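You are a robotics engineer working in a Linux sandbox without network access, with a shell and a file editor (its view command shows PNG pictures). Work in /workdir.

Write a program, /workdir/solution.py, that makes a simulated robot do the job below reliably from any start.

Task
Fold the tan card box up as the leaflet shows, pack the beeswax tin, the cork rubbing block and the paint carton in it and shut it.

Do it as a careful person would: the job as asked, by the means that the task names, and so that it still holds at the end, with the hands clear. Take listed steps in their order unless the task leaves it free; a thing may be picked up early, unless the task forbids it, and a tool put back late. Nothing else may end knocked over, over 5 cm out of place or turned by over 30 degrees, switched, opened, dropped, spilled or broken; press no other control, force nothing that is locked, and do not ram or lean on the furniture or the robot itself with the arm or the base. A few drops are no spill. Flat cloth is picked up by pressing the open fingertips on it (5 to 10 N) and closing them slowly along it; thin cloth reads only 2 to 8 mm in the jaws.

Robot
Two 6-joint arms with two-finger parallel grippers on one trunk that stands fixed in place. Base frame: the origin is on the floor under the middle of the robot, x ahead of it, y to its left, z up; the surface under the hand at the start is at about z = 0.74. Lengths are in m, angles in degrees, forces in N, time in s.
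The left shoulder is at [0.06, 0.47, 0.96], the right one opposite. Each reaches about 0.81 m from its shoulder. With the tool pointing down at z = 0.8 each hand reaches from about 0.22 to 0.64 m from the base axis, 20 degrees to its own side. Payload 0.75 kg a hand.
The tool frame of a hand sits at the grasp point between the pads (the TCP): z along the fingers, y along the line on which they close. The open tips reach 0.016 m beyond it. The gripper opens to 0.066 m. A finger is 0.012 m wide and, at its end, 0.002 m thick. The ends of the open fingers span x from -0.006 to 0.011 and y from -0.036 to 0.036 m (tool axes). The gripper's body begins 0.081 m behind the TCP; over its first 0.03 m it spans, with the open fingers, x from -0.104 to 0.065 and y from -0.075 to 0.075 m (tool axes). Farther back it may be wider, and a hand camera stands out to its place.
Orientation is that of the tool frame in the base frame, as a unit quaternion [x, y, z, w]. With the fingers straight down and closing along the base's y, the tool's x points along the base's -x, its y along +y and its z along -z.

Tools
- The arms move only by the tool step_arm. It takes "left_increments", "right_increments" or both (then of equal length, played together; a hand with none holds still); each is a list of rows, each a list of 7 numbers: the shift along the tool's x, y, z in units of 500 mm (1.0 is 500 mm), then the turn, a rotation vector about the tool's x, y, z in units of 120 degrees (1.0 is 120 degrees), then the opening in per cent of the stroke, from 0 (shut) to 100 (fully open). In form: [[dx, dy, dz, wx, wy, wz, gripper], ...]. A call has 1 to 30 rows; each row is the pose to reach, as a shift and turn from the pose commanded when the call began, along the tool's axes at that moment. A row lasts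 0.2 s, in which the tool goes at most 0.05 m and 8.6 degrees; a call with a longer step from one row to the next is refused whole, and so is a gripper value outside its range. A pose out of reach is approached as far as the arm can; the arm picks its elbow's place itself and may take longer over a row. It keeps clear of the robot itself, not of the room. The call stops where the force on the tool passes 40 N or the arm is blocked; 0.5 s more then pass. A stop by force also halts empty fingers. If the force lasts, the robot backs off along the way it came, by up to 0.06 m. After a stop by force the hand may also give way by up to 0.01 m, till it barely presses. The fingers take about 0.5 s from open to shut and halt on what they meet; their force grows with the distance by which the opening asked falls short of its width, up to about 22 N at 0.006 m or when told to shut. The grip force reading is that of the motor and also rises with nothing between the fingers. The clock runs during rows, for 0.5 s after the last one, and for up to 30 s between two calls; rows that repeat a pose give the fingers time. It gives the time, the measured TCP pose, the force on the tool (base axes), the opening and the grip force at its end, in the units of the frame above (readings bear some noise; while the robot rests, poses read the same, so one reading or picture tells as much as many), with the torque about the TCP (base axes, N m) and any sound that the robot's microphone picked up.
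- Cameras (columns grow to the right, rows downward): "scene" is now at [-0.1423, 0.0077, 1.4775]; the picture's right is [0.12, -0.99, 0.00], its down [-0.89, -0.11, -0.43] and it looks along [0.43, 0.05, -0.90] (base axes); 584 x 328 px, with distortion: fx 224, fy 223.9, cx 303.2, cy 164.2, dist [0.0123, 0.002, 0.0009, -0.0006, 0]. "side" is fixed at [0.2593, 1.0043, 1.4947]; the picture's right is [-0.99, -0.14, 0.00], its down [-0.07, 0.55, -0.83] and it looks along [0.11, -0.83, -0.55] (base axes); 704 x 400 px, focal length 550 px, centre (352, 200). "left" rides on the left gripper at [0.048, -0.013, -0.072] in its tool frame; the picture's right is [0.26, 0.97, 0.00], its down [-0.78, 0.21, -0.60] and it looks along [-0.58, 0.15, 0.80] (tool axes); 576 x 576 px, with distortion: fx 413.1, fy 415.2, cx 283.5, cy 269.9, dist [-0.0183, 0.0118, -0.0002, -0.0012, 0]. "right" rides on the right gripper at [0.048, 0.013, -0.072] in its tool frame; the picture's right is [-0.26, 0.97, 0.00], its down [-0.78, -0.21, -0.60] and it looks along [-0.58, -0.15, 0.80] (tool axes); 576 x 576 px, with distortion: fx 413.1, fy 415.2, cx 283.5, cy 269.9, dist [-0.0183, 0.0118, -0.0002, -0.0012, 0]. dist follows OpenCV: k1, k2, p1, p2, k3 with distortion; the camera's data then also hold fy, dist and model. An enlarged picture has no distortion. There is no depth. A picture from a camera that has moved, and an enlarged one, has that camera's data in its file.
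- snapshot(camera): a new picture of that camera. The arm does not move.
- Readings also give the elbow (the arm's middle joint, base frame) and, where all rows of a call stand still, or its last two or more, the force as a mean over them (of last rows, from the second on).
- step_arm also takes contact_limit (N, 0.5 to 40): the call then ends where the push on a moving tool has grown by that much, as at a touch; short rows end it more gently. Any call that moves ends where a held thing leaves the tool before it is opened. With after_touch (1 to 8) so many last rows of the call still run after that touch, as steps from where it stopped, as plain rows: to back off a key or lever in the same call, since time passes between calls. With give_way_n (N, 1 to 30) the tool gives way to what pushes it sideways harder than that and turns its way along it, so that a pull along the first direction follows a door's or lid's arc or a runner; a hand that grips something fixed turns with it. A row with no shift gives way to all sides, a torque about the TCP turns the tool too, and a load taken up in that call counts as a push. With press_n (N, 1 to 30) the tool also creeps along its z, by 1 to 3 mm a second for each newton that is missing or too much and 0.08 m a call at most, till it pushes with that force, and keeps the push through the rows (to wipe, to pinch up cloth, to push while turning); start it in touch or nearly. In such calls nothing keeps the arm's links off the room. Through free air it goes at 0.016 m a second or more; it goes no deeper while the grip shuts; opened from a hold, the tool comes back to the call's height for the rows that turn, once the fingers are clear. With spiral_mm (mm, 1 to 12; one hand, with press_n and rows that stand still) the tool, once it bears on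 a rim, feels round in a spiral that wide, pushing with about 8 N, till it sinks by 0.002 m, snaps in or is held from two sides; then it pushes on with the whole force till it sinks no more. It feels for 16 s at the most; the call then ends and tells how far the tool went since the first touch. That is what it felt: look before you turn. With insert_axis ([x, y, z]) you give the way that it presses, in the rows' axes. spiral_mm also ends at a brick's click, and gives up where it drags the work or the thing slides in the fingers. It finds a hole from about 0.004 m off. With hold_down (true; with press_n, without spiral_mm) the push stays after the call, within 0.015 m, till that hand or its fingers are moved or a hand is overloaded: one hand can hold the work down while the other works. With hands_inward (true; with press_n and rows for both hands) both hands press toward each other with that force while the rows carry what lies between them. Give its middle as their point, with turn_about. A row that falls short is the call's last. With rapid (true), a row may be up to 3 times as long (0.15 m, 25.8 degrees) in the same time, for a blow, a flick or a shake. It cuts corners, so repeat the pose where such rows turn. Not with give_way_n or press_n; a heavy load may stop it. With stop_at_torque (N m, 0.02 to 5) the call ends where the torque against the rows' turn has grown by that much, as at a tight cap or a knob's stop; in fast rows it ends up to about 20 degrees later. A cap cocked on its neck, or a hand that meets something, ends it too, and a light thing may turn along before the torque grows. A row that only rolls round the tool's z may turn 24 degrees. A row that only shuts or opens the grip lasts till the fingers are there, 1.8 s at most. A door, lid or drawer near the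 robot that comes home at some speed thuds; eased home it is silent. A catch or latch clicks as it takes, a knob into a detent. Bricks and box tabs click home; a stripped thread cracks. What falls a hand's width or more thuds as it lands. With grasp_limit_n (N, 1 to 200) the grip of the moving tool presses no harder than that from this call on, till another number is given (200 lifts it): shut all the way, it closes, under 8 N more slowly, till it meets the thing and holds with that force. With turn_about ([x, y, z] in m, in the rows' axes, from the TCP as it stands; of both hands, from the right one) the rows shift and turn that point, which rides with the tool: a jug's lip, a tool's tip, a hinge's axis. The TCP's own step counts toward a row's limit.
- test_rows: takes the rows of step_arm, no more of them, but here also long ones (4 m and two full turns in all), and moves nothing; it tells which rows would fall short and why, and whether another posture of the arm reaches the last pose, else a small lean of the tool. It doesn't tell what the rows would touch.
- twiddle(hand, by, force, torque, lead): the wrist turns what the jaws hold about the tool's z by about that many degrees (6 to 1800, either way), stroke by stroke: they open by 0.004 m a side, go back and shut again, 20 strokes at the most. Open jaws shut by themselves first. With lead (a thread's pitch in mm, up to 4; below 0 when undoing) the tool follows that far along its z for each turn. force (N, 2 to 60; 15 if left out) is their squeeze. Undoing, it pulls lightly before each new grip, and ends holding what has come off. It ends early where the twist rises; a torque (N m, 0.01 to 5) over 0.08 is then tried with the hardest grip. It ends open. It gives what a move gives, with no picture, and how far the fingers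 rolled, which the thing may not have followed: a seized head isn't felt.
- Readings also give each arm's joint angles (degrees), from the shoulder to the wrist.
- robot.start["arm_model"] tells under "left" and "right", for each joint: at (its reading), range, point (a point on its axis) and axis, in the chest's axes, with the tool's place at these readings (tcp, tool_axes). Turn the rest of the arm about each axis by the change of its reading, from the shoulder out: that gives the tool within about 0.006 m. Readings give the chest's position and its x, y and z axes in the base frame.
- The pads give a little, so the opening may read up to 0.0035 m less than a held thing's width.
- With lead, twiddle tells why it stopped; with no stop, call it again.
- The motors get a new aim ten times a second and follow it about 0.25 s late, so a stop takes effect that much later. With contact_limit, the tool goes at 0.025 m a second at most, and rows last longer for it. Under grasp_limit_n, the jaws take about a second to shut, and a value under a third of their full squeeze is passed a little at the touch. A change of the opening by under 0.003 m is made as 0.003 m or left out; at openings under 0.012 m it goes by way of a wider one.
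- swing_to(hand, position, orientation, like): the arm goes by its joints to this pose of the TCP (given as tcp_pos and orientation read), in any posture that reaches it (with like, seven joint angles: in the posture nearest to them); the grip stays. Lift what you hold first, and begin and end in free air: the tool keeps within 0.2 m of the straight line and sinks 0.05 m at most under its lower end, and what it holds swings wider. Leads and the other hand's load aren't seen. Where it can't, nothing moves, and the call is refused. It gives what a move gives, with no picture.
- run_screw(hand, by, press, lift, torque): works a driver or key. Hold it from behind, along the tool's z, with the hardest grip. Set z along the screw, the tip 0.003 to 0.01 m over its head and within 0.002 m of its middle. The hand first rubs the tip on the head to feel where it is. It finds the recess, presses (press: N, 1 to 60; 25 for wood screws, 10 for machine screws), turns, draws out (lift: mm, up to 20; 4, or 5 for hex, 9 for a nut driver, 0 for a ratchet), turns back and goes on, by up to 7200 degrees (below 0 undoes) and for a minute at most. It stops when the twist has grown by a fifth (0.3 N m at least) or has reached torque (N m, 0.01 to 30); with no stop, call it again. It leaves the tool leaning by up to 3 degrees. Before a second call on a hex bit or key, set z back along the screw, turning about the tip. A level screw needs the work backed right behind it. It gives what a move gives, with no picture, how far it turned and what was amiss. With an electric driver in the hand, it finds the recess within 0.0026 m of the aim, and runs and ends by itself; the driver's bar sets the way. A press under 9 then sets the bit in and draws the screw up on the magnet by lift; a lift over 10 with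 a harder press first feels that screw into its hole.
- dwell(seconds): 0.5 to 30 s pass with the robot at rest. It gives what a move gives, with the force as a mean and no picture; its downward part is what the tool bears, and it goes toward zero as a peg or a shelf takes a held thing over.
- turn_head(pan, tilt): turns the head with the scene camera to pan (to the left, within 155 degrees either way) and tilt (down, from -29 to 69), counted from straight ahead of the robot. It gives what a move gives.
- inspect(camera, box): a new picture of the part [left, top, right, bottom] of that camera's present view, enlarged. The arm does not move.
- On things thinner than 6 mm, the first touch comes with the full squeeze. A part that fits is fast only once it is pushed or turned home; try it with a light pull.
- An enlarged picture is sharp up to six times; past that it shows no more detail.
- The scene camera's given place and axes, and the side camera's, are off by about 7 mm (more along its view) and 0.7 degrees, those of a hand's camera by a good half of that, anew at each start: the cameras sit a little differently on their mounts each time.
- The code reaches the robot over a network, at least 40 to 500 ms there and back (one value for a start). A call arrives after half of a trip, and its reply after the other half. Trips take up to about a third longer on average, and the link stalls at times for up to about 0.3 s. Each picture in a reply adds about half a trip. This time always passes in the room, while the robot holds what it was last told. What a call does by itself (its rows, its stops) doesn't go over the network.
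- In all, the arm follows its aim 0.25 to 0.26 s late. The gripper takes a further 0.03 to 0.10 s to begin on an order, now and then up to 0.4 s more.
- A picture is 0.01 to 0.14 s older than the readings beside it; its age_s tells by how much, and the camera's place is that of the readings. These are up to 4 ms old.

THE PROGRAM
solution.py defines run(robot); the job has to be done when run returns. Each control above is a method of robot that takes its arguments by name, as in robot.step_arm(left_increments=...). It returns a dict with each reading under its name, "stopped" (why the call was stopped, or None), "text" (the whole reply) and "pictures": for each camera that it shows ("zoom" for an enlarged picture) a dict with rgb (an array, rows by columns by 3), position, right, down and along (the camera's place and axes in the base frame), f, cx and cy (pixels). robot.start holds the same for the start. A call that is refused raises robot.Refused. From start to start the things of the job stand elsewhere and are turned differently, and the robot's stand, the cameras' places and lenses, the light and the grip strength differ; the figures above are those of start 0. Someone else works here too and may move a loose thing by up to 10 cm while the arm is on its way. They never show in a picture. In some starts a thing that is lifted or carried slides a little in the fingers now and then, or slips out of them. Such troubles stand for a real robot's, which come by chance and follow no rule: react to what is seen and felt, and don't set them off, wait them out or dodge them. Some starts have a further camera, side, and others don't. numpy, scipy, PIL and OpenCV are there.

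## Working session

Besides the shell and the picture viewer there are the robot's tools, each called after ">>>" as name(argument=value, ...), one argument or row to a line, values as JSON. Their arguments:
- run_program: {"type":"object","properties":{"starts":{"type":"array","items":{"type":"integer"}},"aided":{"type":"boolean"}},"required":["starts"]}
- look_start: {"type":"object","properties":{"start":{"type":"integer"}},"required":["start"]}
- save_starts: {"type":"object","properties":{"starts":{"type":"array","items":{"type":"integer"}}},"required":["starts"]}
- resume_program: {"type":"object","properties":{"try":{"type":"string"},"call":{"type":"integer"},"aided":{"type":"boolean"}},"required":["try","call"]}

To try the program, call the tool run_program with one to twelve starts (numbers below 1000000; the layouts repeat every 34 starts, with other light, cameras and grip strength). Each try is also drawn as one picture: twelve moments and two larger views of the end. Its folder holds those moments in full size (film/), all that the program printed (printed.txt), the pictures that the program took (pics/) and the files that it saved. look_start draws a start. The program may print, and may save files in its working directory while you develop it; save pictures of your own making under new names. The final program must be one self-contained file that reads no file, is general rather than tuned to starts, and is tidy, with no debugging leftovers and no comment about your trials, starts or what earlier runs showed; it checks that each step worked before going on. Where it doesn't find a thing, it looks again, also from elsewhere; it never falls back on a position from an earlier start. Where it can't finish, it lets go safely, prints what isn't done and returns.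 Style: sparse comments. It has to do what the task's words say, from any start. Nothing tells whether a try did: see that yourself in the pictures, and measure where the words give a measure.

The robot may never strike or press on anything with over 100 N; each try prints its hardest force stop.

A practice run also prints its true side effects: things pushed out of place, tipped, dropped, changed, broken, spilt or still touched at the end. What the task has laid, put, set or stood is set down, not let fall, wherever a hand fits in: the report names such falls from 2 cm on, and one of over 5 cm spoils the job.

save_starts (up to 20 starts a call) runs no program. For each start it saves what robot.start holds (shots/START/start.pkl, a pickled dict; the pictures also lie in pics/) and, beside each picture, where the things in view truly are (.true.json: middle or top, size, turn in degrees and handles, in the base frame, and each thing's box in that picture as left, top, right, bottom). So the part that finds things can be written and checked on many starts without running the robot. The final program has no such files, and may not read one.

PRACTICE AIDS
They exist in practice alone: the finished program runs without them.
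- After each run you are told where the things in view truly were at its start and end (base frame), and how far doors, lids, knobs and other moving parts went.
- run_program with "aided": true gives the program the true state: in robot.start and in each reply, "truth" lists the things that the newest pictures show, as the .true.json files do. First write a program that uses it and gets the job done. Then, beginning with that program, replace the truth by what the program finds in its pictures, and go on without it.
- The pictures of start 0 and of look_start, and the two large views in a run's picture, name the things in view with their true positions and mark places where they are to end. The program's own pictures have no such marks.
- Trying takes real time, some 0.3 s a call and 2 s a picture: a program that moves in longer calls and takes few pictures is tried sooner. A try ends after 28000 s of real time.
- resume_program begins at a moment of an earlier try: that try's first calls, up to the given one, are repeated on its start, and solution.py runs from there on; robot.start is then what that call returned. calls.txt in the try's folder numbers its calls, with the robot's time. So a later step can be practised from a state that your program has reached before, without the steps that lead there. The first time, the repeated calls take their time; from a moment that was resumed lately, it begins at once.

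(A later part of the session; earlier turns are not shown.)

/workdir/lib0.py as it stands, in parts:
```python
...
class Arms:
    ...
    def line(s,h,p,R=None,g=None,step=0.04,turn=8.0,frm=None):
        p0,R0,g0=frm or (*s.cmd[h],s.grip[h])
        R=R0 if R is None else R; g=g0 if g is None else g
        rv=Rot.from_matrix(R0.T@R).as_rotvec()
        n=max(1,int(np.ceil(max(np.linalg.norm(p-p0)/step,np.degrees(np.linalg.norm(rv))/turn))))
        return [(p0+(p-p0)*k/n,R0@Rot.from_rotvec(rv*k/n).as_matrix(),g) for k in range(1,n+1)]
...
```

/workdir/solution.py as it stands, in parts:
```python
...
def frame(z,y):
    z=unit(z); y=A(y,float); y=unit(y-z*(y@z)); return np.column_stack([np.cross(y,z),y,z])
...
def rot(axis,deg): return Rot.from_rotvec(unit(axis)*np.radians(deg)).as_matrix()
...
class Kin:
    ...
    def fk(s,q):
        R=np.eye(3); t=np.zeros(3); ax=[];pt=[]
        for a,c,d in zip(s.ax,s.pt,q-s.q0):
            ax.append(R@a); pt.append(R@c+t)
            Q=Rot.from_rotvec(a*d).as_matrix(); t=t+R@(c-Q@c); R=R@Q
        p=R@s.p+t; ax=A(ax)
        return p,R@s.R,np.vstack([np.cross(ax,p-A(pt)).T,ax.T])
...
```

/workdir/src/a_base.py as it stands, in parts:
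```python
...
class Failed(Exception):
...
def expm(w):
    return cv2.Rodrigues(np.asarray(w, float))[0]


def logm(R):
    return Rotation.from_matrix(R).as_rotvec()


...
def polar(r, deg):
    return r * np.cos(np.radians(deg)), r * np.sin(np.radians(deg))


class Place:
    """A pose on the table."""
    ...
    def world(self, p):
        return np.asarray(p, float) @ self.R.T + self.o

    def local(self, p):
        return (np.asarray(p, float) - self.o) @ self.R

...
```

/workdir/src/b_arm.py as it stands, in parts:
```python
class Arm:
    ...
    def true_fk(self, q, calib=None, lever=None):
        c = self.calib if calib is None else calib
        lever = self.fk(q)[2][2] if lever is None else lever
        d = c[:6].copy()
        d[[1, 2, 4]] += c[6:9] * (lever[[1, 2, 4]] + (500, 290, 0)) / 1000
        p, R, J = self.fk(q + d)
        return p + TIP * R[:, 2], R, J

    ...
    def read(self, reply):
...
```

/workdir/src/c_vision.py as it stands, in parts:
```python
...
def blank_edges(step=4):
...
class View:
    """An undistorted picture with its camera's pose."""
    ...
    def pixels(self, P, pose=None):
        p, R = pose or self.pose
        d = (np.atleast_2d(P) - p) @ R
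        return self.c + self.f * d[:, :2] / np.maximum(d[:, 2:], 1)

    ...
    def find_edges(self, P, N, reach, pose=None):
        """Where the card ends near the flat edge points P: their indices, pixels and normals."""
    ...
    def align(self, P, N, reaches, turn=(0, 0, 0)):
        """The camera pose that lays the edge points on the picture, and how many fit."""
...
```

```bash
cd /workdir; cat > src/d_rig.py <<'E'

def tool(look, point=0.0, lean=0.0):
    """Tool axes: its camera faces the bearing `look`, its fingers lean toward the bearing `point`."""
    R = rot(EZ, look) @ np.diag([-1.0, 1, -1])
    return rot(vec(*polar(1, point - 90), 0), lean) @ R


class Rig:
    """Moves the fingertips along paths given in the base frame."""

    def __init__(self, robot):
        self.robot = robot
        self.arms = {h: Arm(h, robot.start) for h in HANDS}
        self.reply = robot.start

    def take(self, reply):
        self.reply = reply
        for arm in self.arms.values():
            arm.read(reply)

    def path(self, hand, *stations, step=25.0, turn=6.0):
        """Straight lines through stations (tip, axes, gap, force); what is None stays as it was."""
        arm = self.arms[hand]
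        (p, R), gap, out = arm.goal, arm.gap, []
        for station in stations:
            p1, R1, gap1, force = (*station, None, None, None)[:4]
            p1, R1 = p if p1 is None else p1, R if R1 is None else R1
            gap = gap if gap1 is None else gap1
            w = logm(R.T @ R1)
            n = max(1, int(np.ceil(max(np.linalg.norm(p1 - p) / step, np.degrees(np.linalg.norm(w)) / turn))))
            out += [(p + (p1 - p) * k / n, R @ expm(w * k / n), gap, force) for k in range(1, n + 1)]
            p, R = p1, R1
        return out

    def send(self, aims, **options):
        count = max(map(len, aims.values()))
        aims = {h: a + a[-1:] * (count - len(a)) for h, a in aims.items()}
        last, rows = {h: (*self.arms[h].aim, self.arms[h].gap) for h in aims}, []
        for k in range(count):
            turns = {h: logm(last[h][1].T @ aims[h][k][1]) for h in aims}
            n = 1 + int(max(max(np.linalg.norm(aims[h][k][0] - last[h][0]) / 48,
                                np.degrees(np.linalg.norm(turns[h])) / 8.3) for h in aims))
            for t in np.arange(1, n + 1) / n:
                rows.append({h: (last[h][0] + (aims[h][k][0] - last[h][0]) * t,
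                                 last[h][1] @ expm(turns[h] * t), aims[h][k][2]) for h in aims})
            last = rows[-1]
        for k in range(0, len(rows), 30):
            part, call = rows[k:k + 30], {}
            for h in aims:
                p0, R0 = self.arms[h].aim
                call[h + "_increments"] = [
                    [*(R0.T @ (p - p0) / 500).tolist(), *(np.degrees(logm(R0.T @ R)) / 120).tolist(),
                     float(np.clip(gap / STROKE * 100, 0, 100))] for p, R, gap in (row[h] for row in part)]
            self.take(self.robot.step_arm(**call, **options))
            for h in aims:
                self.arms[h].aim, self.arms[h].gap = part[-1][h][:2], part[-1][h][2]
            if self.reply["stopped"]:
                for h in aims:
                    self.arms[h].aim = self.arms[h].reading
                    self.arms[h].goal = self.arms[h].pose()
                print("stopped:", self.reply["stopped"])
                return False
        return True

    def play(self, paths, **options):
        aims = {h: self.arms[h].aims(path) for h, path in paths.items()}
        for h, path in paths.items():
            self.arms[h].goal = path[-1][:2]
        return self.send(aims, **options)

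    def move(self, hand, *stations, step=25.0, turn=6.0, **options):
        return self.play({hand: self.path(hand, *stations, step=step, turn=turn)}, **options)

    def miss(self, hand):
        arm = self.arms[hand]
        return arm.pose()[0] - arm.goal[0]

    def settle(self, hand, within=1.5, tries=3):
        """In free air: correct what the friction left over."""
        arm = self.arms[hand]
        for _ in range(tries):
            if np.linalg.norm(self.miss(hand)) < within:
                break
            short = arm.wanted - arm.q
            lagging = (short * arm.way > 0) & (np.abs(arm.way) > 0.6)
            arm.bias = np.clip(arm.bias + 0.6 * short * lagging, -0.012, 0.012)
            self.move(hand, (None,))

    def look(self, camera):
        return View(self.robot.snapshot(camera=camera)["pictures"][camera])

E
cat > src/e_survey.py <<'E'

def colour_masks(rgb):
    r, g, b = np.moveaxis(rgb.astype(np.float32) + 1, -1, 0)
    return (r > 1.3 * b) & (r > 1.03 * g) & (r < 1.55 * g) & (r > 45), (g > 1.15 * r) & (b > r * 0.95)


class Survey:
    """Finds the blank and uses it as the target that ties cameras and arms together."""

    def __init__(self, rig):
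        self.rig = rig
        self.P, self.N = blank_edges()
        self.head_fix = np.zeros(6)
        self.head = None

    def aim_head(self, pan=0, tilt=52):
        self.rig.take(self.rig.robot.turn_head(pan=pan, tilt=tilt))
        self.head = self.rig.look("scene")

    def fixed(self, pose, fix):
        p, R = pose
        return p + R @ fix[:3], R @ expm(fix[3:])

    def zoom(self, points):
        """An enlarged head camera picture that takes in these points."""
        uv = self.head.pixels(points)
        height, width = self.head.rgb.shape[:2]
        half = max(np.ptp(uv[:, 0]), np.ptp(uv[:, 1]) * width / height, width / 6) / 2
        half = vec(half, half * height / width)
        middle = (uv.min(0) + uv.max(0)) / 2
        box = np.clip(np.r_[middle - half, middle + half], 0, (width, height) * 2)
        view = View(self.rig.robot.inspect(camera="scene", box=[int(v) for v in box])["pictures"]["zoom"])
        view.pose = self.fixed(view.given, self.head_fix)
        return view

    def table_view(self):
        return self.zoom([(x, y, TABLE) for x in (200, 700) for y in (-500, 430)])

    def search_blank(self, view):
        xs, ys = np.arange(0, 760, 3.0), np.arange(-660, 560, 3.0)
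        grid = np.stack([*np.meshgrid(xs, ys, indexing="ij"), np.full((len(xs), len(ys)), TABLE + CARD)], -1)
        uv = view.pixels(grid.reshape(-1, 3)).reshape(len(xs), len(ys), 2).astype(np.float32)
        card, table = colour_masks(cv2.remap(view.rgb, uv, None, cv2.INTER_LINEAR))
        side = np.array([p for p in OUTLINE[:-6] if p])
        shape = np.r_[side, side[::-1] * (-1, 1)] + (0, 75)
        best = 0, None
        for yaw in range(-60, 61, 3):
            inside = np.zeros((211, 211), np.uint8)
            cv2.fillPoly(inside, [np.int32((shape @ rot(EZ, yaw)[:2, :2].T)[:, ::-1] / 3 + 105.5)], 1)
            outer = cv2.dilate(inside, np.ones((9, 9))) - inside
            inner = inside - cv2.erode(inside, np.ones((9, 9)))
            weights = (0.8 * inner + 0.2 * inside - outer).astype(np.float32)
            score = cv2.filter2D(card.astype(np.float32) - table, -1, weights) / np.abs(weights).sum()
            score -= 2 * cv2.filter2D((~card).astype(np.float32), -1, inside.astype(np.float32)) / inside.sum() / 4
            i, j = np.unravel_index(score.argmax(), score.shape)
            if score[i, j] > best[0]:
                x, y, _ = vec(xs[i], ys[j], 0) + rot(EZ, yaw) @ (0, 75, 0)
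                best = score[i, j], Place(x, y, yaw)
        return best[1] if best[0] > 0.3 else None

    def track_blank(self, view, box, reaches=(8, 5, 3, 2)):
        """The blank's place from its outline, and how many points of that fit."""
        x = vec(box.x, box.y, box.yaw)
        for reach in reaches:
            box = Place(*x)
            i, uv, n = view.find_edges(box.world(self.P), self.N @ box.R.T, reach)
            if len(i) < 30:
                return box, 0
            fit = least_squares(lambda y: ((view.pixels(Place(*y).world(self.P[i])) - uv) * n).sum(1), x,
                                loss="cauchy", f_scale=max(reach / 5, 0.7))
            x = fit.x
        return Place(*x), int((np.abs(fit.fun) < 1).sum())

    def find_blank(self):
        view = self.table_view()
        box = self.search_blank(view)
        if box is not None:
            box, count = self.track_blank(view, box)
        return box if box is not None and count > 150 else None

    def hand_pose(self, arm, shot, calib):
        q, lever, offset, turn = shot
        tip, R, _ = arm.true_fk(q, calib, lever)
        return tip + R @ (offset + calib[9:12]), R @ expm(calib[12:]) @ turn

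    def hand_view(self, hand):
        arm, view = self.rig.arms[hand], self.rig.look(hand)
        p, R, J = arm.fk(arm.q)
        view.shot = arm.q, J[2], R.T @ (view.given[0] - p) - TIP * EZ, R.T @ view.given[1]
        view.pose = self.hand_pose(arm, view.shot, arm.calib)
        return view

    def adjust(self, views, box, guess):
        """Joint offsets, camera mounts and the blank's place that agree with all pictures."""
        arms = self.rig.arms
        arm_spread = np.r_[np.radians([1, 1.2, 1.5, 2.5, 2.5, 2.5, 2, 2, 2]), 3, 3, 3, [0.005] * 3]
        spread = np.r_[arm_spread, arm_spread, 5, 5, 7, [0.01] * 3, 10, 10, 1]
        prior = np.r_[np.zeros(36), guess.x, guess.y, guess.yaw]
        part = {"left": slice(0, 15), "right": slice(15, 30), "scene": slice(30, 36)}

        def pose(name, view, x):
            if name == "scene":
                return self.fixed(view.given, x[part[name]])
            return self.hand_pose(arms[name], view.shot, x[part[name]])

        def misfit(k, x):
            (name, view), (i, uv, n) = views[k], found[k]
            return ((view.pixels(Place(*x[36:]).world(self.P[i]), pose(name, view, x)) - uv) * n).sum(1)

        found = [v.find_edges(box.world(self.P), self.N @ box.R.T, 3) for _, v in views]
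        x = np.r_[arms["left"].calib, arms["right"].calib, self.head_fix, box.x, box.y, box.yaw]
        for scale in (50, 10, 3, 1, 1, 1):
            H, g = np.eye(39), (x - prior) / spread
            for k, (name, _) in enumerate(views):
                r, J = misfit(k, x), np.zeros((len(found[k][0]), 39))
                for j in np.r_[part[name], 36:39]:
                    J[:, j] = (misfit(k, x + 0.01 * spread * np.eye(39)[j]) - r) / 0.01
                w = 0.06 / (1 + (r / scale) ** 2)
                H, g = H + J.T @ (J * w[:, None]), g + J.T @ (w * r)
            x = x - spread * np.linalg.solve(H, g)
        arms["left"].calib, arms["right"].calib, self.head_fix = x[:15], x[15:30], x[30:36]
        return Place(*x[36:]), [float(np.mean(np.abs(misfit(k, x)) < 1.5)) for k in range(len(views))]

E
cat > src/f_job.py <<'E'

class Job:
    def __init__(self, robot):
        self.rig = Rig(robot)
        self.survey = Survey(self.rig)
        self.box = None

    def park(self, *hands):
        paths = {}
        for h in hands:
            tip = self.rig.arms[h].goal[0]
            side = 1 if h == "left" else -1
            paths[h] = self.rig.path(h, (vec(tip[0], tip[1], max(tip[2], TABLE + 130)),),
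                                     (vec(320, side * 400, 970), tool(-side * 40)), step=40, turn=8)
        self.rig.play(paths)

    def calibrate(self):
        rig, survey = self.rig, self.survey
        box = guess = survey.find_blank()
        if box is None:
            raise Failed("the box's blank was not found")
        P, N = box.world(survey.P), survey.N @ box.R.T
        view = survey.zoom(P)
        view.pose = view.align(P, N, (6, 3, 2))[0]
        views = [("scene", view)]
        for hand, side in (("left", 1), ("right", -1)):
            for x, y, z, look, point, lean in ((-40, 110, 190, -50, 0, 0), (-50, 60, 120, 25, -90, 25),
                                               (30, 150, 110, -130, -150, 25), (0, 120, 90, -85, -90, 10),
                                               (-10, 30, 130, 80, -60, 40), (-70, 40, 100, -20, 0, 20)):
                tip = vec(min(box.x, 340) + x, side * max(side * box.y + y - 20, -40 + y), TABLE + z)
                rig.move(hand, (tip, tool(side * look, side * point, lean), STROKE), step=40, turn=8)
                view = survey.hand_view(hand)
                P, N = box.world(survey.P), survey.N @ box.R.T
                first = not any(name == hand for name, _ in views)
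                turns = [(0, 0, 0)] + first * [(0.05, 0, 0), (-0.05, 0, 0), (0, 0.05, 0), (0, -0.05, 0)]
                pose, count = max((view.align(P, N, (50, 30, 20, 12, 8, 5, 3), t) for t in turns), key=lambda r: r[1])
                print(hand, count)
                if count > 70:
                    view.pose = pose
                    views.append((hand, view))
                    if first:
                        self.readjust(views, box, guess)
            self.park(hand)
        self.box, shares = survey.adjust(views, box, guess)
        print(guess, self.box, np.round(shares, 2))

    def readjust(self, views, box, guess):
        self.survey.adjust(views, box, guess)

E
cat > build.py <<'E'
"""build.py exp.py [run checkpoint] : assemble a development solution.py"""
import sys,glob,pickle,base64
src=''.join(open(f).read() for f in sorted(glob.glob('/workdir/src/*.py')))
state=None
if len(sys.argv)>3:
    run=glob.glob(f'/workdir/runs/{sys.argv[2]}*')[0]
    ck=pickle.load(open(f'{run}/ck_{sys.argv[3]}.pkl','rb')); state=base64.b64encode(pickle.dumps(ck)).decode()
    print('try',run.split('/')[-1],'call',ck['calls'])
open('/workdir/solution.py','w').write(src+'\nSTATE=%r\n'%state+open('/workdir/devkit.py').read()+open(sys.argv[1]).read())
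E
cat > devkit.py <<'E'
import pickle,base64,copy,traceback,time
np.set_printoptions(precision=1,suppress=True,linewidth=200)
SHORT={'left side':'LS','right side':'RS','left front ear':'LFE','right front ear':'RFE','left back ear':'LBE','right back ear':'RBE','front wall':'FW','wall top':'WT','inner wall':'IW','back wall':'BW','lid':'LID','lid flap':'FL','left lid wing':'LW','right lid wing':'RW'}
def tr(r): return {t['name']:t for t in r.get('truth') or []}
def tstr(r):
    t=tr(r); b=t.get('tan card box')
    s='' if not b else 'box %d,%d,%d,%.0f%s '%(*[round(v*1000) for v in b['centre']],(b['yaw']%360)-180,' TILT%s'%b['tilt'] if b.get('tilt') else '')
    return s+' '.join('%s=%.0f'%(v,t['tan card box '+k]['now']) for k,v in SHORT.items() if 'tan card box '+k in t and abs(t['tan card box '+k]['now'])>1.5)
class Counted:
    def __init__(s,robot,n): s._r=robot; s.n=n; s.start=robot.start; s.Refused=robot.Refused; s.last=robot.start
    def __getattr__(s,k):
        def f(**kw):
            s.n+=1; s.last=getattr(s._r,k)(**kw)
            for key in s.last:
                if 'sound' in key or 'heard' in key: print('   SOUND',key,s.last[key])
            return s.last
        return f
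def plain(o,skip): return {k:(('Place',v.x,v.y,v.yaw) if isinstance(v,Place) else v) for k,v in o.__dict__.items() if k not in skip and not callable(v)}
def unplain(o,d):
    for k,v in d.items(): setattr(o,k,Place(*v[1:]) if isinstance(v,tuple) and v and isinstance(v[0],str) and v[0]=='Place' else v)
def checkpoint(job,name):
    job.rig.take(job.rig.robot.dwell(seconds=0.5))
    sv=job.survey
    ck=dict(calls=job.rig.robot.n,name=name,job=plain(job,('rig','survey')),arms={h:plain(a,()) for h,a in job.rig.arms.items()},survey=plain(sv,('rig','head','P','N')),
            head=sv.head and dict(f=sv.head.f,c=sv.head.c,given=sv.head.given,pose=sv.head.pose,shape=sv.head.rgb.shape))
    pickle.dump(ck,open(f'ck_{name}.pkl','wb')); print('== checkpoint',name,ck['calls'],'t%.0f'%job.rig.reply['clock'],tstr(job.rig.reply))
def make(robot):
    if STATE is None: return Job(Counted(robot,0)),None
    ck=pickle.loads(base64.b64decode(STATE))
    job=Job.__new__(Job); rig=job.rig=Rig.__new__(Rig); rig.robot=Counted(robot,ck['calls']); rig.arms={}; rig.reply=robot.start
    for h in HANDS: rig.arms[h]=Arm.__new__(Arm); unplain(rig.arms[h],ck['arms'][h])
    job.survey=Survey(rig); unplain(job.survey,ck['survey']); unplain(job,ck['job'])
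    v=job.survey.head=View.__new__(View); v.__dict__.update(ck['head']); v.rgb=np.zeros(v.shape,np.uint8)
    return job,ck['name']
def log(job,h,tag=''):
    a=job.rig.arms[h]; r=job.rig.reply
    print('%s %s goal'%(tag,h[0]),job.box.local(a.goal[0]),'miss',job.rig.miss(h)@job.box.R,'w%.1f'%a.width,'F',(np.array(r[h+'_contact_force'])@job.box.R).round(),tstr(r))
def shot(job,pts=None,cam='side'):
    b=job.box; pts=b.world(pts if pts is not None else [(x,y,z) for x in(-150,150) for y in(-200,200) for z in(0,100)])
    if cam=='scene': return job.survey.zoom(pts)
    if not hasattr(job.rig,'side'): job.rig.side=job.rig.look('side')
    uv=job.rig.side.pixels(pts); m=(uv.min(0)+uv.max(0))/2; hw=max(np.ptp(uv[:,0]),np.ptp(uv[:,1])*1.76,118)/2; hw=vec(hw,hw/1.76)
    job.rig.robot.inspect(camera='side',box=[int(v) for v in np.clip(np.r_[m-hw,m+hw],0,(704,400)*2)])
def run(robot):
    job,at=make(robot)
    try: experiment(job,at)
    except Exception: traceback.print_exc(file=__import__('sys').stdout)
    print('\n'*1500)
E
cat > exp.py <<'E'
def experiment(job,at):
    job.park(*HANDS); job.survey.aim_head(); job.calibrate()
    for h in HANDS: print(h,np.degrees(job.rig.arms[h].calib[:9]),job.rig.arms[h].calib[9:12])
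    checkpoint(job,'cal')
E
cat > t6.py <<'E'
import pickle,sys,time,json,glob
for f in sorted(glob.glob('src/*.py')): exec(open(f).read())
S=Survey(None)
for s in range(0,34,3):
    st=pickle.load(open(f'shots/{s}/start.pkl','rb')); v=View(st['pictures']['scene']); t=time.time()
    b=S.search_blank(v); print(s,b,b and [str(x) for x in S.track_blank(v,b,(3,2))],[ (t['centre'],t['yaw']%360-180) for t in json.load(open(f'shots/{s}/pics/000_scene.true.json'))['things'] if t['name']=='tan card box'],round(time.time()-t,1))
E
python3 t6.py; python3 build.py exp.py
```

```text
0 (317.1, -24.1, 3.0 deg) ['(317.5, -21.7, 2.4 deg)', '206'] [([0.313, -0.031, 0.741], 2.0)] 0.5
3 (366.6, -19.6, -12.0 deg) ['(366.7, -20.3, -13.3 deg)', '208'] [([0.35, -0.019, 0.741], -14.0)] 0.5
6 (332.0, -71.2, 27.0 deg) ['(332.5, -72.0, 26.9 deg)', '250'] [([0.344, -0.067, 0.741], 26.0)] 0.5
9 (317.4, 55.4, 12.0 deg) ['(312.3, 55.0, 13.9 deg)', '219'] [([0.294, 0.06, 0.741], 13.0)] 0.5
12 (365.4, -79.6, 12.0 deg) ['(364.9, -80.0, 11.8 deg)', '237'] [([0.353, -0.076, 0.741], 12.0)] 0.5
15 (375.3, 17.1, 9.0 deg) ['(374.7, 15.5, 9.0 deg)', '235'] [([0.373, 0.022, 0.741], 10.0)] 0.5
18 (356.1, 50.9, 3.0 deg) ['(354.9, 49.8, 2.5 deg)', '279'] [([0.349, 0.051, 0.741], 2.0)] 0.5
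21 (342.9, -492.1, -3.0 deg) ['(355.9, -490.7, -2.6 deg)', '72'] [([0.292, 0.075, 0.741], -18.0)] 0.5
24 (385.8, 20.6, -6.0 deg) ['(388.7, 22.8, -7.0 deg)', '305'] [([0.375, 0.025, 0.741], -7.0)] 0.5
27 (337.8, -57.4, -6.0 deg) ['(336.1, -58.6, -6.4 deg)', '194'] [([0.338, -0.063, 0.741], -6.0)] 0.5
30 (329.0, -41.2, 27.0 deg) ['(327.2, -40.9, 26.8 deg)', '282'] [([0.323, -0.046, 0.741], 27.0)] 0.5
33 (350.4, -16.6, 12.0 deg) ['(351.2, -15.2, 10.9 deg)', '277'] [([0.365, -0.023, 0.741], 11.0)] 0.5
```

>>> run_program(
  starts=[4],
  aided=true,
)

```text
start 4: the program ran to its end; ended at 65 s after 32 calls; force stops 0; side effects: none; picture: runs/008_start4/film.png
truly, at the start (base frame, m): tan card box middle [0.326, 0.027, 0.741], turned -175.0 degrees; beeswax tin middle [0.567, -0.113, 0.75], turned -142.0 degrees; tan card box inside top [0.326, 0.026, 0.743], turned -175.0 degrees; cork rubbing block middle [0.519, 0.007, 0.75], turned 99.0 degrees; paint carton middle [0.542, 0.131, 0.75], turned 9.0 degrees; tan card box left front ear middle [0.432, 0.149, 0.741], turned to -0.0 degrees (shut 90.0, open 0.0); tan card box wall top middle [0.314, 0.166, 0.741], turned to -0.0 degrees (shut 90.0, open 0.0); tan card box inner wall middle [0.312, 0.193, 0.741], turned to -0.0 degrees (shut 90.0, open 0.0); tan card box front wall middle [0.317, 0.138, 0.741], turned to -0.0 degrees (shut 90.0, open 0.0); tan card box left side middle [0.442, 0.037, 0.741], turned to 0.0 degrees (shut 90.0, open 0.0); tan card box lid middle [0.344, -0.189, 0.741], turned to 0.0 degrees (shut 90.0, open 0.0); tan card box right front ear middle [0.201, 0.13, 0.741], turned to -0.0 degrees (shut 90.0, open 0.0); tan card box back wall middle [0.335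, -0.084, 0.741], turned to -0.0 degrees (shut 90.0, open 0.0); tan card box right lid wing middle [0.238, -0.201, 0.741], turned to 0.0 degrees (shut 90.0, open 0.0); tan card box right back ear middle [0.219, -0.093, 0.741], turned to 0.0 degrees (shut 90.0, open 0.0); tan card box left lid wing middle [0.45, -0.184, 0.741], turned to 0.0 degrees (shut 90.0, open 0.0)
truly, at the end (base frame, m): tan card box middle [0.326, 0.027, 0.741], turned -175.0 degrees; beeswax tin middle [0.567, -0.113, 0.75], turned -142.0 degrees; tan card box inside top [0.326, 0.026, 0.743], turned -175.0 degrees; cork rubbing block middle [0.519, 0.007, 0.75], turned 99.0 degrees; paint carton middle [0.542, 0.131, 0.75], turned 9.0 degrees; tan card box lid flap middle [0.352, -0.29, 0.741], turned to 0.0 degrees (shut 90.0, open 0.0); tapered walnut key middle [0.532, 0.411, 0.757], turned -90.0 degrees; tapered walnut key middle [0.532, 0.453, 0.757], turned -90.0 degrees; tapered walnut key middle [0.532, 0.495, 0.757], turned -90.0 degrees; tan card box lid middle [0.344, -0.189, 0.741], turned to 0.0 degrees (shut 90.0, open 0.0); tan card box right lid wing middle [0.238, -0.201, 0.741], turned to 0.0 degrees (shut 90.0, open 0.0); tan card box inner wall middle [0.312, 0.193, 0.741], turned to -0.0 degrees (shut 90.0, open 0.0); pin rest middle [0.532, 0.495, 0.747], turned -90.0 degrees; walnut treadle bar middle [0.532, 0.537, 0.756], turned -90.0 degrees; tan card box wall top middle [0.314, 0.166, 0.741], turned to -0.0 degrees (shut 90.0, open 0.0); brass pivot pin middle [0.529, 0.579, 0.756], turned -90.0 degrees
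truly, parts that move: tan card box left front ear turns from 90 (shut) to 0 (open) degrees: -0 at the start, -0 to -0 on the way, -0 at the end; tan card box wall top turns from 90 (shut) to 0 (open) degrees: -0 at the start, -0 to -0 on the way, -0 at the end; tan card box inner wall turns from 90 (shut) to 0 (open) degrees: -0 at the start, -0 to -0 on the way, -0 at the end; tan card box front wall turns from 90 (shut) to 0 (open) degrees: -0 at the start, -0 to -0 on the way, -0 at the end; tan card box left side turns from 90 (shut) to 0 (open) degrees: 0 at the start, 0 to 0 on the way, 0 at the end; tan card box lid turns from 90 (shut) to 0 (open) degrees: 0 at the start, 0 to 0 on the way, 0 at the end; tan card box right front ear turns from 90 (shut) to 0 (open) degrees: -0 at the start, -0 to -0 on the way, -0 at the end; tan card box back wall turns from 90 (shut) to 0 (open) degrees: -0 at the start, -0 to -0 on the way, -0 at the end
left 240
left 117
left 206
left 232
left 129
left 118
right 158
right 123
right 139
right 144
right 123
right 64
(319.5, 32.3, 4.7 deg) (329.2, 26.5, 4.5 deg) [1.  1.  0.8 1.  1.  1.  1.  1.  1.  1.  1.  1. ]
left [-1.4 -0.4  0.7  4.1 -1.8 -1.6  0.1  0.6 -0.1] [-1.5 -1.1 -0.1]
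right [ 0.7 -0.  -0.2 -1.6 -1.  -1.8  0.  -0.3 -0.3] [ 2.8  0.1 -1.5]
== checkpoint cal 32 t65 box 326,27,741,5
```

```bash
cd /workdir; cat > p.sh <<'E'
#!/bin/bash
# print the log of the newest run (or the one given)
d=$(ls -d /workdir/runs/${1:-0}* | tail -1); echo $d; grep -v '^$' $d/printed.txt | cut -c1-${2:-190}
E
chmod +x p.sh; ./p.sh; tail -3 runs/008*/calls.txt
```

```text
/workdir/runs/008_start4
left 240
left 117
left 206
left 232
left 129
left 118
right 158
right 123
right 139
right 144
right 123
right 64
(319.5, 32.3, 4.7 deg) (329.2, 26.5, 4.5 deg) [1.  1.  0.8 1.  1.  1.  1.  1.  1.  1.  1.  1. ]
left [-1.4 -0.4  0.7  4.1 -1.8 -1.6  0.1  0.6 -0.1] [-1.5 -1.1 -0.1]
right [ 0.7 -0.  -0.2 -1.6 -1.  -1.8  0.  -0.3 -0.3] [ 2.8  0.1 -1.5]
== checkpoint cal 32 t65 box 326,27,741,5 
30 59.5 s snapshot
31 63.4 s step_arm
32 65.0 s dwell
```

```bash
cd /workdir; cat > exp.py <<'E'
def experiment(job,at):
    rig=job.rig; out=[]
    cam=np.column_stack([[-0.26,0.97,0],[-0.78,-0.21,-0.6],[-0.58,-0.15,0.8]]); cam=Rotation.from_matrix(cam).as_matrix()
    want=frame(vec(0,1,-0.0),vec(0,0,1.))
    R=Rotation.from_matrix(want@cam.T).as_matrix()
    rig.move('right',(vec(330,-170,900),R,STROKE),step=40,turn=8)
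    for look,gap,y in((0,STROKE,200),(-90,STROKE,200),(0,0,20),(-90,0,20),(-90,STROKE,20)):
        rig.move('left',(vec(330,y+(30 if y<100 else 0),840 if y>100 else 880),tool(look),gap),step=40,turn=8)
        v=job.survey.hand_view('right'); out.append((v.rgb,v.f,v.c,v.pose,rig.arms['left'].pose()))
    pickle.dump(out,open('hand.pkl','wb'))
E
python3 build.py exp.py 008 cal
```

```text
try 008_start4 call 32
```

>>> resume_program(
  try="008_start4",
  call=32,
  aided=true,
)

```text
start 4: the program ran to its end; ended at 84 s after 11 calls; force stops 0; side effects: none; picture: runs/009_start4/film.png
truly, at the start (base frame, m): tan card box middle [0.326, 0.027, 0.741], turned -175.0 degrees; beeswax tin middle [0.567, -0.113, 0.75], turned -142.0 degrees; tan card box inside top [0.326, 0.026, 0.743], turned -175.0 degrees; cork rubbing block middle [0.519, 0.007, 0.75], turned 99.0 degrees; paint carton middle [0.542, 0.131, 0.75], turned 9.0 degrees; tan card box left front ear middle [0.432, 0.149, 0.741], turned to -0.0 degrees (shut 90.0, open 0.0); tan card box wall top middle [0.314, 0.166, 0.741], turned to -0.0 degrees (shut 90.0, open 0.0); tan card box inner wall middle [0.312, 0.193, 0.741], turned to -0.0 degrees (shut 90.0, open 0.0); tan card box front wall middle [0.317, 0.138, 0.741], turned to -0.0 degrees (shut 90.0, open 0.0); tan card box left side middle [0.442, 0.037, 0.741], turned to 0.0 degrees (shut 90.0, open 0.0); tan card box lid middle [0.344, -0.189, 0.741], turned to 0.0 degrees (shut 90.0, open 0.0); tan card box right front ear middle [0.201, 0.13, 0.741], turned to -0.0 degrees (shut 90.0, open 0.0); tan card box back wall middle [0.335, -0.084, 0.741], turned to -0.0 degrees (shut 90.0, open 0.0); tan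 card box right lid wing middle [0.238, -0.201, 0.741], turned to 0.0 degrees (shut 90.0, open 0.0); tan card box right back ear middle [0.219, -0.093, 0.741], turned to 0.0 degrees (shut 90.0, open 0.0); tan card box left lid wing middle [0.45, -0.184, 0.741], turned to 0.0 degrees (shut 90.0, open 0.0)
truly, at the end (base frame, m): tan card box middle [0.326, 0.027, 0.741], turned -175.0 degrees; beeswax tin middle [0.567, -0.113, 0.75], turned -142.0 degrees; tan card box inside top [0.326, 0.026, 0.743], turned -175.0 degrees; cork rubbing block middle [0.519, 0.007, 0.75], turned 99.0 degrees; paint carton middle [0.542, 0.131, 0.75], turned 9.0 degrees; tan card box lid middle [0.344, -0.189, 0.741], turned to 0.0 degrees (shut 90.0, open 0.0); tan card box front wall middle [0.317, 0.138, 0.741], turned to -0.0 degrees (shut 90.0, open 0.0); tan card box right lid wing middle [0.238, -0.201, 0.741], turned to 0.0 degrees (shut 90.0, open 0.0); tan card box wall top middle [0.314, 0.166, 0.741], turned to -0.0 degrees (shut 90.0, open 0.0); tan card box back wall middle [0.335, -0.084, 0.741], turned to -0.0 degrees (shut 90.0, open 0.0); tan card box left side middle [0.442, 0.037, 0.741], turned to 0.0 degrees (shut 90.0, open 0.0); tan card box right side middle [0.21, 0.018, 0.741], turned to 0.0 degrees (shut 90.0, open 0.0); tan card box lid flap middle [0.352, -0.29, 0.741], turned to 0.0 degrees (shut 90.0, open 0.0); tan card box left lid wing middle [0.45, -0.184, 0.741], turned to 0.0 degrees (shut 90.0, open 0.0); tan card box inner wall middle [0.312, 0.193, 0.741], turned to -0.0 degrees (shut 90.0, open 0.0); tan card box left front ear middle [0.432, 0.149, 0.741], turned to -0.0 degrees (shut 90.0, open 0.0)
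truly, parts that move: tan card box left front ear turns from 90 (shut) to 0 (open) degrees: -0 at the start, -0 to -0 on the way, -0 at the end; tan card box wall top turns from 90 (shut) to 0 (open) degrees: -0 at the start, -0 to -0 on the way, -0 at the end; tan card box inner wall turns from 90 (shut) to 0 (open) degrees: -0 at the start, -0 to -0 on the way, -0 at the end; tan card box front wall turns from 90 (shut) to 0 (open) degrees: -0 at the start, -0 to -0 on the way, -0 at the end; tan card box left side turns from 90 (shut) to 0 (open) degrees: 0 at the start, 0 to 0 on the way, 0 at the end; tan card box lid turns from 90 (shut) to 0 (open) degrees: 0 at the start, 0 to 0 on the way, 0 at the end; tan card box right front ear turns from 90 (shut) to 0 (open) degrees: -0 at the start, -0 to -0 on the way, -0 at the end; tan card box back wall turns from 90 (shut) to 0 (open) degrees: -0 at the start, -0 to -0 on the way, -0 at the end
```

```bash
cd /workdir; ./p.sh; cat > t7.py <<'E'
import pickle,glob,numpy as np,cv2
D=pickle.load(open(sorted(glob.glob('runs/*/hand.pkl'))[-1],'rb')); ims=[]
for k,(rgb,f,c,(p,R),(tp,tR)) in enumerate(D):
    ax=0 if k in(0,2) else 1
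    sc,lo,hi=(2,150,260) if k<2 else (5,60,104)
    u=np.arange(-lo*sc,lo*sc)/sc; w=np.arange(-hi*sc,20*sc*2//sc)/sc
    U,W=np.meshgrid(u,w); P=tp+U[...,None]*tR[:,ax]+W[...,None]*tR[:,2]
    d=(P-p)@R; uv=(c+f*d[...,:2]/d[...,2:]).astype(np.float32)
    im=cv2.remap(rgb,uv,None,cv2.INTER_CUBIC); im=(255*(im/255.)**0.6).astype(np.uint8)
    st=50 if k<2 else 10
    for x in range(-lo,lo,st): cv2.line(im,((x+lo)*sc,0),((x+lo)*sc,im.shape[0]),(0,255,255) if x==0 else (0,160,255),1); cv2.putText(im,str(x),((x+lo)*sc,12),0,.4,(255,255,0))
    for z in range(0,hi,st): cv2.line(im,(0,(hi-z)*sc),(im.shape[1],(hi-z)*sc),(0,160,255),1); cv2.putText(im,str(z),(0,(hi-z)*sc),0,.4,(255,255,0))
    ims.append(im); print(k,(p-tp)@tR)
ims.append(np.zeros_like(ims[0]))
cv2.imwrite('m.png',np.vstack([np.hstack([ims[0],ims[1],ims[5]]),np.hstack(ims[2:5])])[...,::-1])
E
python3 t7.py
```

```text
/workdir/runs/009_start4
0 [  -6.40448261 -475.74568194  -69.39304198]
1 [-471.34340529    0.788174    -69.89228018]
2 [  -1.91480781 -323.44660108  -31.14787821]
3 [-321.84272677    1.35764495  -32.38097485]
4 [-321.6595732     2.90374783  -32.39530697]
```

View /workdir/m.png

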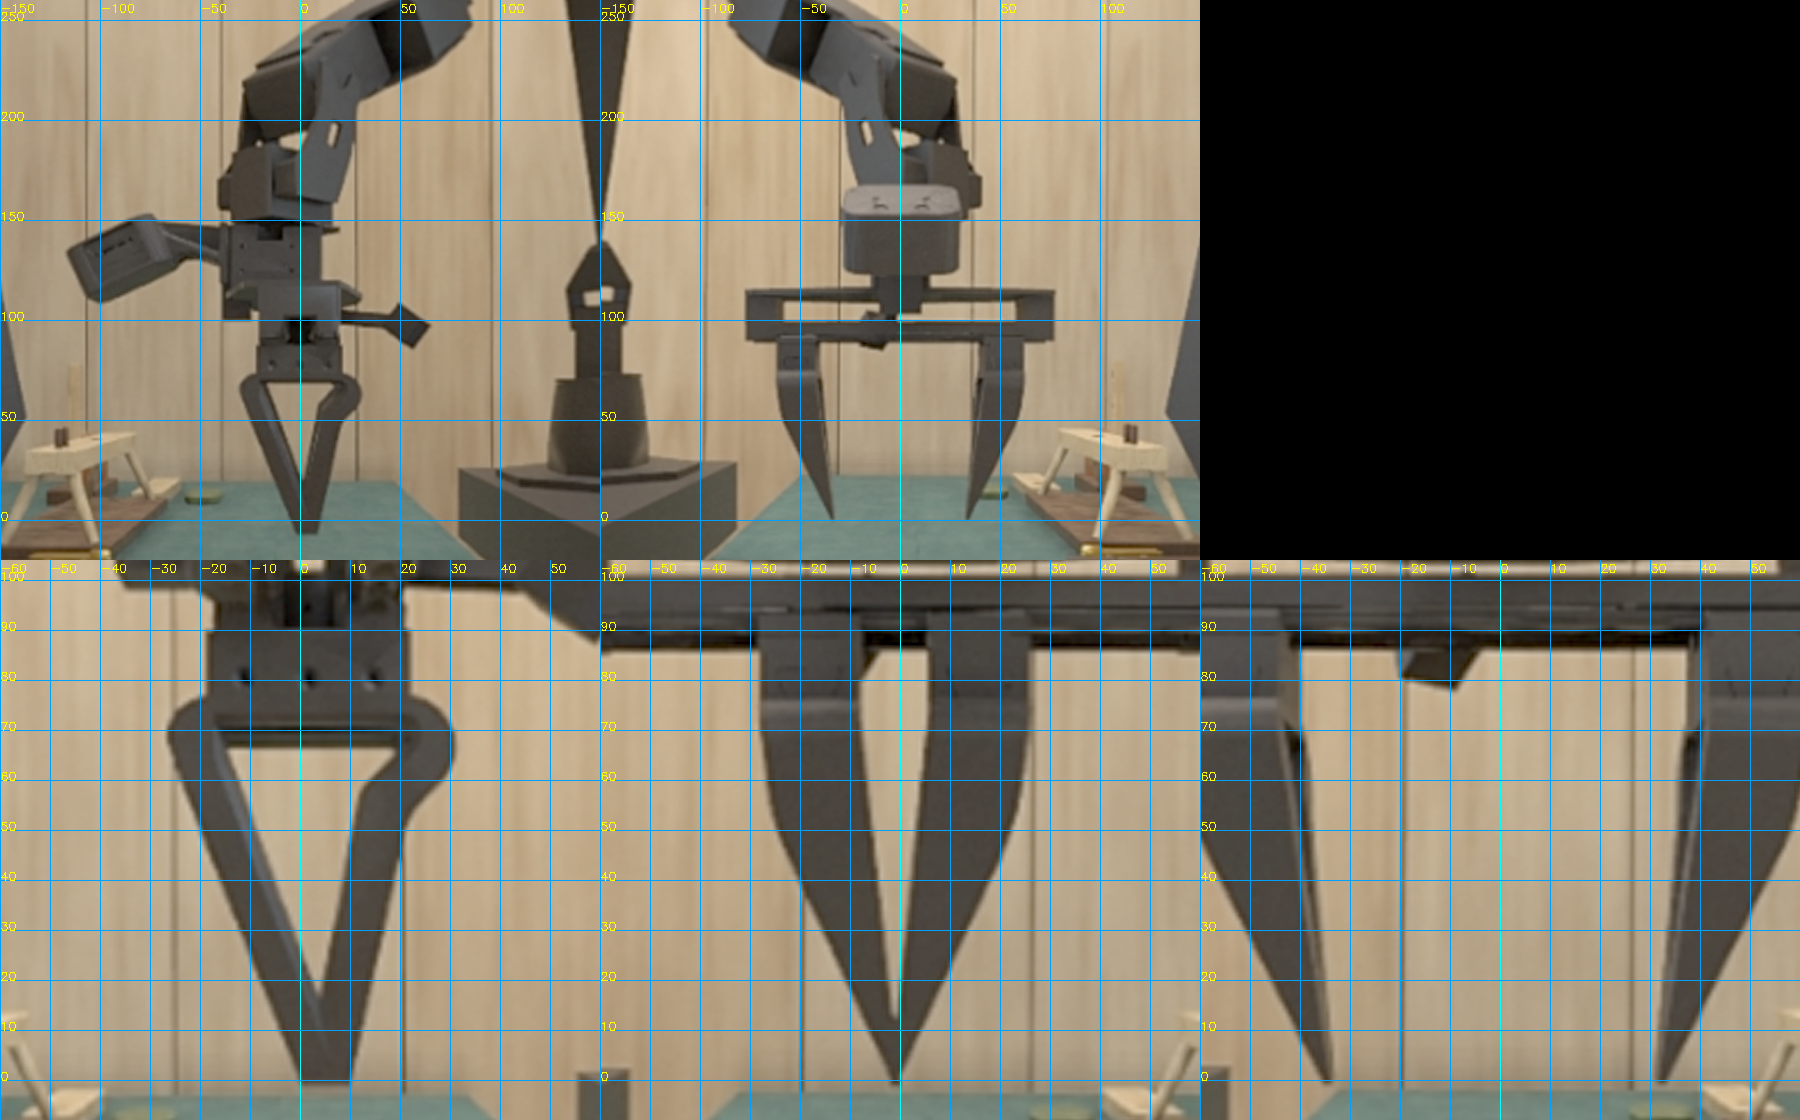

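```bash
cd /workdir; cat >> src/f_job.py <<'E'
    def at(self, point, R, grip=(5, 0, 0), gap=None, force=None):
        """A station that puts the tool's point `grip` on a point of the box frame."""
        R = self.box.R @ R
        force = None if force is None else self.box.R @ np.asarray(force, float)
        return self.box.world(point) - R @ np.asarray(grip, float), R, gap, force

E
cat > exp.py <<'E'
def experiment(job,at):
    rig=job.rig; at=job.at
    job.survey.table_view()
    RH=tool(-90,90,30); G=(0,0,0)
    rig.move('right',at((0,-10,70),RH,G,STROKE),step=40,turn=8); log(job,'right')
    rig.move('right',at((0,-10,10),RH,G),step=12); log(job,'right'); rig.settle('right'); log(job,'right')
    for f in(0,4,8,12):
        rig.move('right',at((0,-10,3),RH,G,force=(0,0,-f))); log(job,'right',f)
    RL=tool(-90,-90,25); G=(10,33,0)
    rig.move('left',at((149,25,70),RL,G,STROKE),step=40,turn=8); log(job,'left')
    rig.move('left',at((149,25,8),RL,G),step=12); log(job,'left'); rig.settle('left'); log(job,'left')
    rig.move('left',at((147,25,0),RL,G,force=(0,0,-2)),step=4); log(job,'left')
    rig.move('left',at((140,25,0),RL,G,force=(-2,0,-2)),step=3); log(job,'left')
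    rig.move('left',at((140,25,0),RL,G,force=(-5,0,-1))); log(job,'left')
    shot(job,[(140,25,0),(90,25,60)]); rig.look('left')
    for t in (3,6,10,15,22,30,40,50,60,70,80,90,100,110,120):
        x,z=polar(48.8,t); fx,fz=polar(-4*np.clip((50-t)/30,0,1),t)
        drop=np.interp(t,[0,20,60,120],[0,3,10,12])
        rig.move('left',at((91.5+x,25,z-drop),RL,G,force=(fx,0,fz)),step=3); log(job,'left',t)
        if t in(15,60,120): shot(job,[(140,25,0),(90,25,60)])
    rig.move('left',at((125,25,40),RL,G),step=6); log(job,'left')
    rig.move('left',at((130,25,90),RL,G)); log(job,'left')
    for k in range(3): rig.take(rig.robot.dwell(seconds=4)); log(job,'right')
E
python3 build.py exp.py 008 cal
```

```text
try 008_start4 call 32
```

>>> resume_program(
  try="008_start4",
  call=32,
  aided=true,
)

```text
start 4: the program ran to its end; ended at 131 s after 40 calls; force stops 0; side effects: kit is still touched; picture: runs/010_start4/film.png
truly, at the start (base frame, m): tan card box middle [0.326, 0.027, 0.741], turned -175.0 degrees; beeswax tin middle [0.567, -0.113, 0.75], turned -142.0 degrees; tan card box inside top [0.326, 0.026, 0.743], turned -175.0 degrees; cork rubbing block middle [0.519, 0.007, 0.75], turned 99.0 degrees; paint carton middle [0.542, 0.131, 0.75], turned 9.0 degrees; tan card box left front ear middle [0.432, 0.149, 0.741], turned to -0.0 degrees (shut 90.0, open 0.0); tan card box wall top middle [0.314, 0.166, 0.741], turned to -0.0 degrees (shut 90.0, open 0.0); tan card box inner wall middle [0.312, 0.193, 0.741], turned to -0.0 degrees (shut 90.0, open 0.0); tan card box front wall middle [0.317, 0.138, 0.741], turned to -0.0 degrees (shut 90.0, open 0.0); tan card box left side middle [0.442, 0.037, 0.741], turned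 to 0.0 degrees (shut 90.0, open 0.0); tan card box lid middle [0.344, -0.189, 0.741], turned to 0.0 degrees (shut 90.0, open 0.0); tan card box right front ear middle [0.201, 0.13, 0.741], turned to -0.0 degrees (shut 90.0, open 0.0); tan card box back wall middle [0.335, -0.084, 0.741], turned to -0.0 degrees (shut 90.0, open 0.0); tan card box right lid wing middle [0.238, -0.201, 0.741], turned to 0.0 degrees (shut 90.0, open 0.0); tan card box right back ear middle [0.219, -0.093, 0.741], turned to 0.0 degrees (shut 90.0, open 0.0); tan card box left lid wing middle [0.45, -0.184, 0.741], turned to 0.0 degrees (shut 90.0, open 0.0)
truly, at the end (base frame, m): tan card box middle [0.327, 0.029, 0.741], turned -175.0 degrees; beeswax tin middle [0.567, -0.113, 0.75], turned -142.0 degrees; tan card box inside top [0.327, 0.027, 0.743], turned -175.0 degrees; cork rubbing block middle [0.519, 0.007, 0.75], turned 99.0 degrees; paint carton middle [0.542, 0.131, 0.75], turned 9.0 degrees; tan card box back wall middle [0.336, -0.082, 0.741], turned to 0.1 degrees (shut 90.0, open 0.0); tan card box left side middle [0.442, 0.038, 0.741], turned to 0.1 degrees (shut 90.0, open 0.0); tan card box right side middle [0.211, 0.019, 0.742], turned to 0.1 degrees (shut 90.0, open 0.0); tan card box front wall middle [0.317, 0.14, 0.742], turned to 0.0 degrees (shut 90.0, open 0.0); tan card box left front ear middle [0.433, 0.15, 0.742], turned to 0.0 degrees (shut 90.0, open 0.0); tan card box right back ear middle [0.22, -0.091, 0.742], turned to 0.1 degrees (shut 90.0, open 0.0); tan card box left back ear middle [0.451, -0.072, 0.742], turned to 0.1 degrees (shut 90.0, open 0.0); tan card box wall top middle [0.315, 0.167, 0.742], turned to -0.0 degrees (shut 90.0,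 open 0.0); tan card box right front ear middle [0.202, 0.131, 0.742], turned to -0.0 degrees (shut 90.0, open 0.0); tan card box inner wall middle [0.313, 0.195, 0.742], turned to -0.0 degrees (shut 90.0, open 0.0); tan card box lid middle [0.345, -0.188, 0.742], turned to -0.1 degrees (shut 90.0, open 0.0)
truly, parts that move: tan card box left front ear turns from 90 (shut) to 0 (open) degrees: -0 at the start, -0 to -0 on the way, 0 at the end; tan card box wall top turns from 90 (shut) to 0 (open) degrees: -0 at the start, -0 to -0 on the way, -0 at the end; tan card box inner wall turns from 90 (shut) to 0 (open) degrees: -0 at the start, -0 to -0 on the way, -0 at the end; tan card box front wall turns from 90 (shut) to 0 (open) degrees: -0 at the start, -0 to -0 on the way, 0 at the end; tan card box left side turns from 90 (shut) to 0 (open) degrees: 0 at the start, 0 to 0.1 on the way, 0.1 at the end; tan card box lid turns from 90 (shut) to 0 (open) degrees: 0 at the start, -0.1 to 0 on the way, -0.1 at the end; tan card box right front ear turns from 90 (shut) to 0 (open) degrees: -0 at the start, -0 to -0 on the way, -0 at the end; tan card box back wall turns from 90 (shut) to 0 (open) degrees: -0 at the start, -0 to 0.1 on the way, 0.1 at the end
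 -5.] box 327,29,741,5 
70 l goal [75.2 15.9 39.7] miss [-0.1 -0.3 -1.7] w66.0 F [  9. -10.  -5.] box 327,29,741,5 
80 l goal [67.  15.9 41.6] miss [-0.2 -0.5 -1.2] w66.0 F [  9. -10.  -5.] box 327,29,741,5 
90 l goal [58.5 15.9 42. ] miss [ 0.4  0.7 -2. ] w66.0 F [  9. -10.  -5.] box 327,29,741,5 
100 l goal [50.  15.9 41. ] miss [ 0.7 -0.1 -1.3] w66.0 F [ 7. -9. -4.] box 327,29,741,5 
110 l goal [41.8 15.9 38.4] miss [ 1.2  0.1 -1.4] w66.0 F [  8. -10.  -4.] box 327,29,741,5 
120 l goal [34.1 15.9 34.5] miss [ 0.3  0.7 -0.8] w66.0 F [ 7. -9. -5.] box 327,29,741,5 
 l goal [92.  15.9 44.2] miss [-0.4  0.9 -0.3] w66.0 F [-8.  9.  1.] box 327,29,741,5 
 l goal [97.  15.9 94.2] miss [-0.   0.8 -2.2] w66.0 F [-0.  1. -5.] box 327,29,741,5 
 r goal [  0. -10.   3.] miss [1.4 1.9 2.3] w65.9 F [-1.  1. 26.] box 327,29,741,5 
 r goal [  0. -10.   3.] miss [1.4 1.9 2.3] w65.9 F [-1.  1. 27.] box 327,29,741,5 
 r goal [  0. -10.   3.] miss [1.4 1.9 2.3] w65.9 F [-0.  1. 27.] box 327,29,741,5
```

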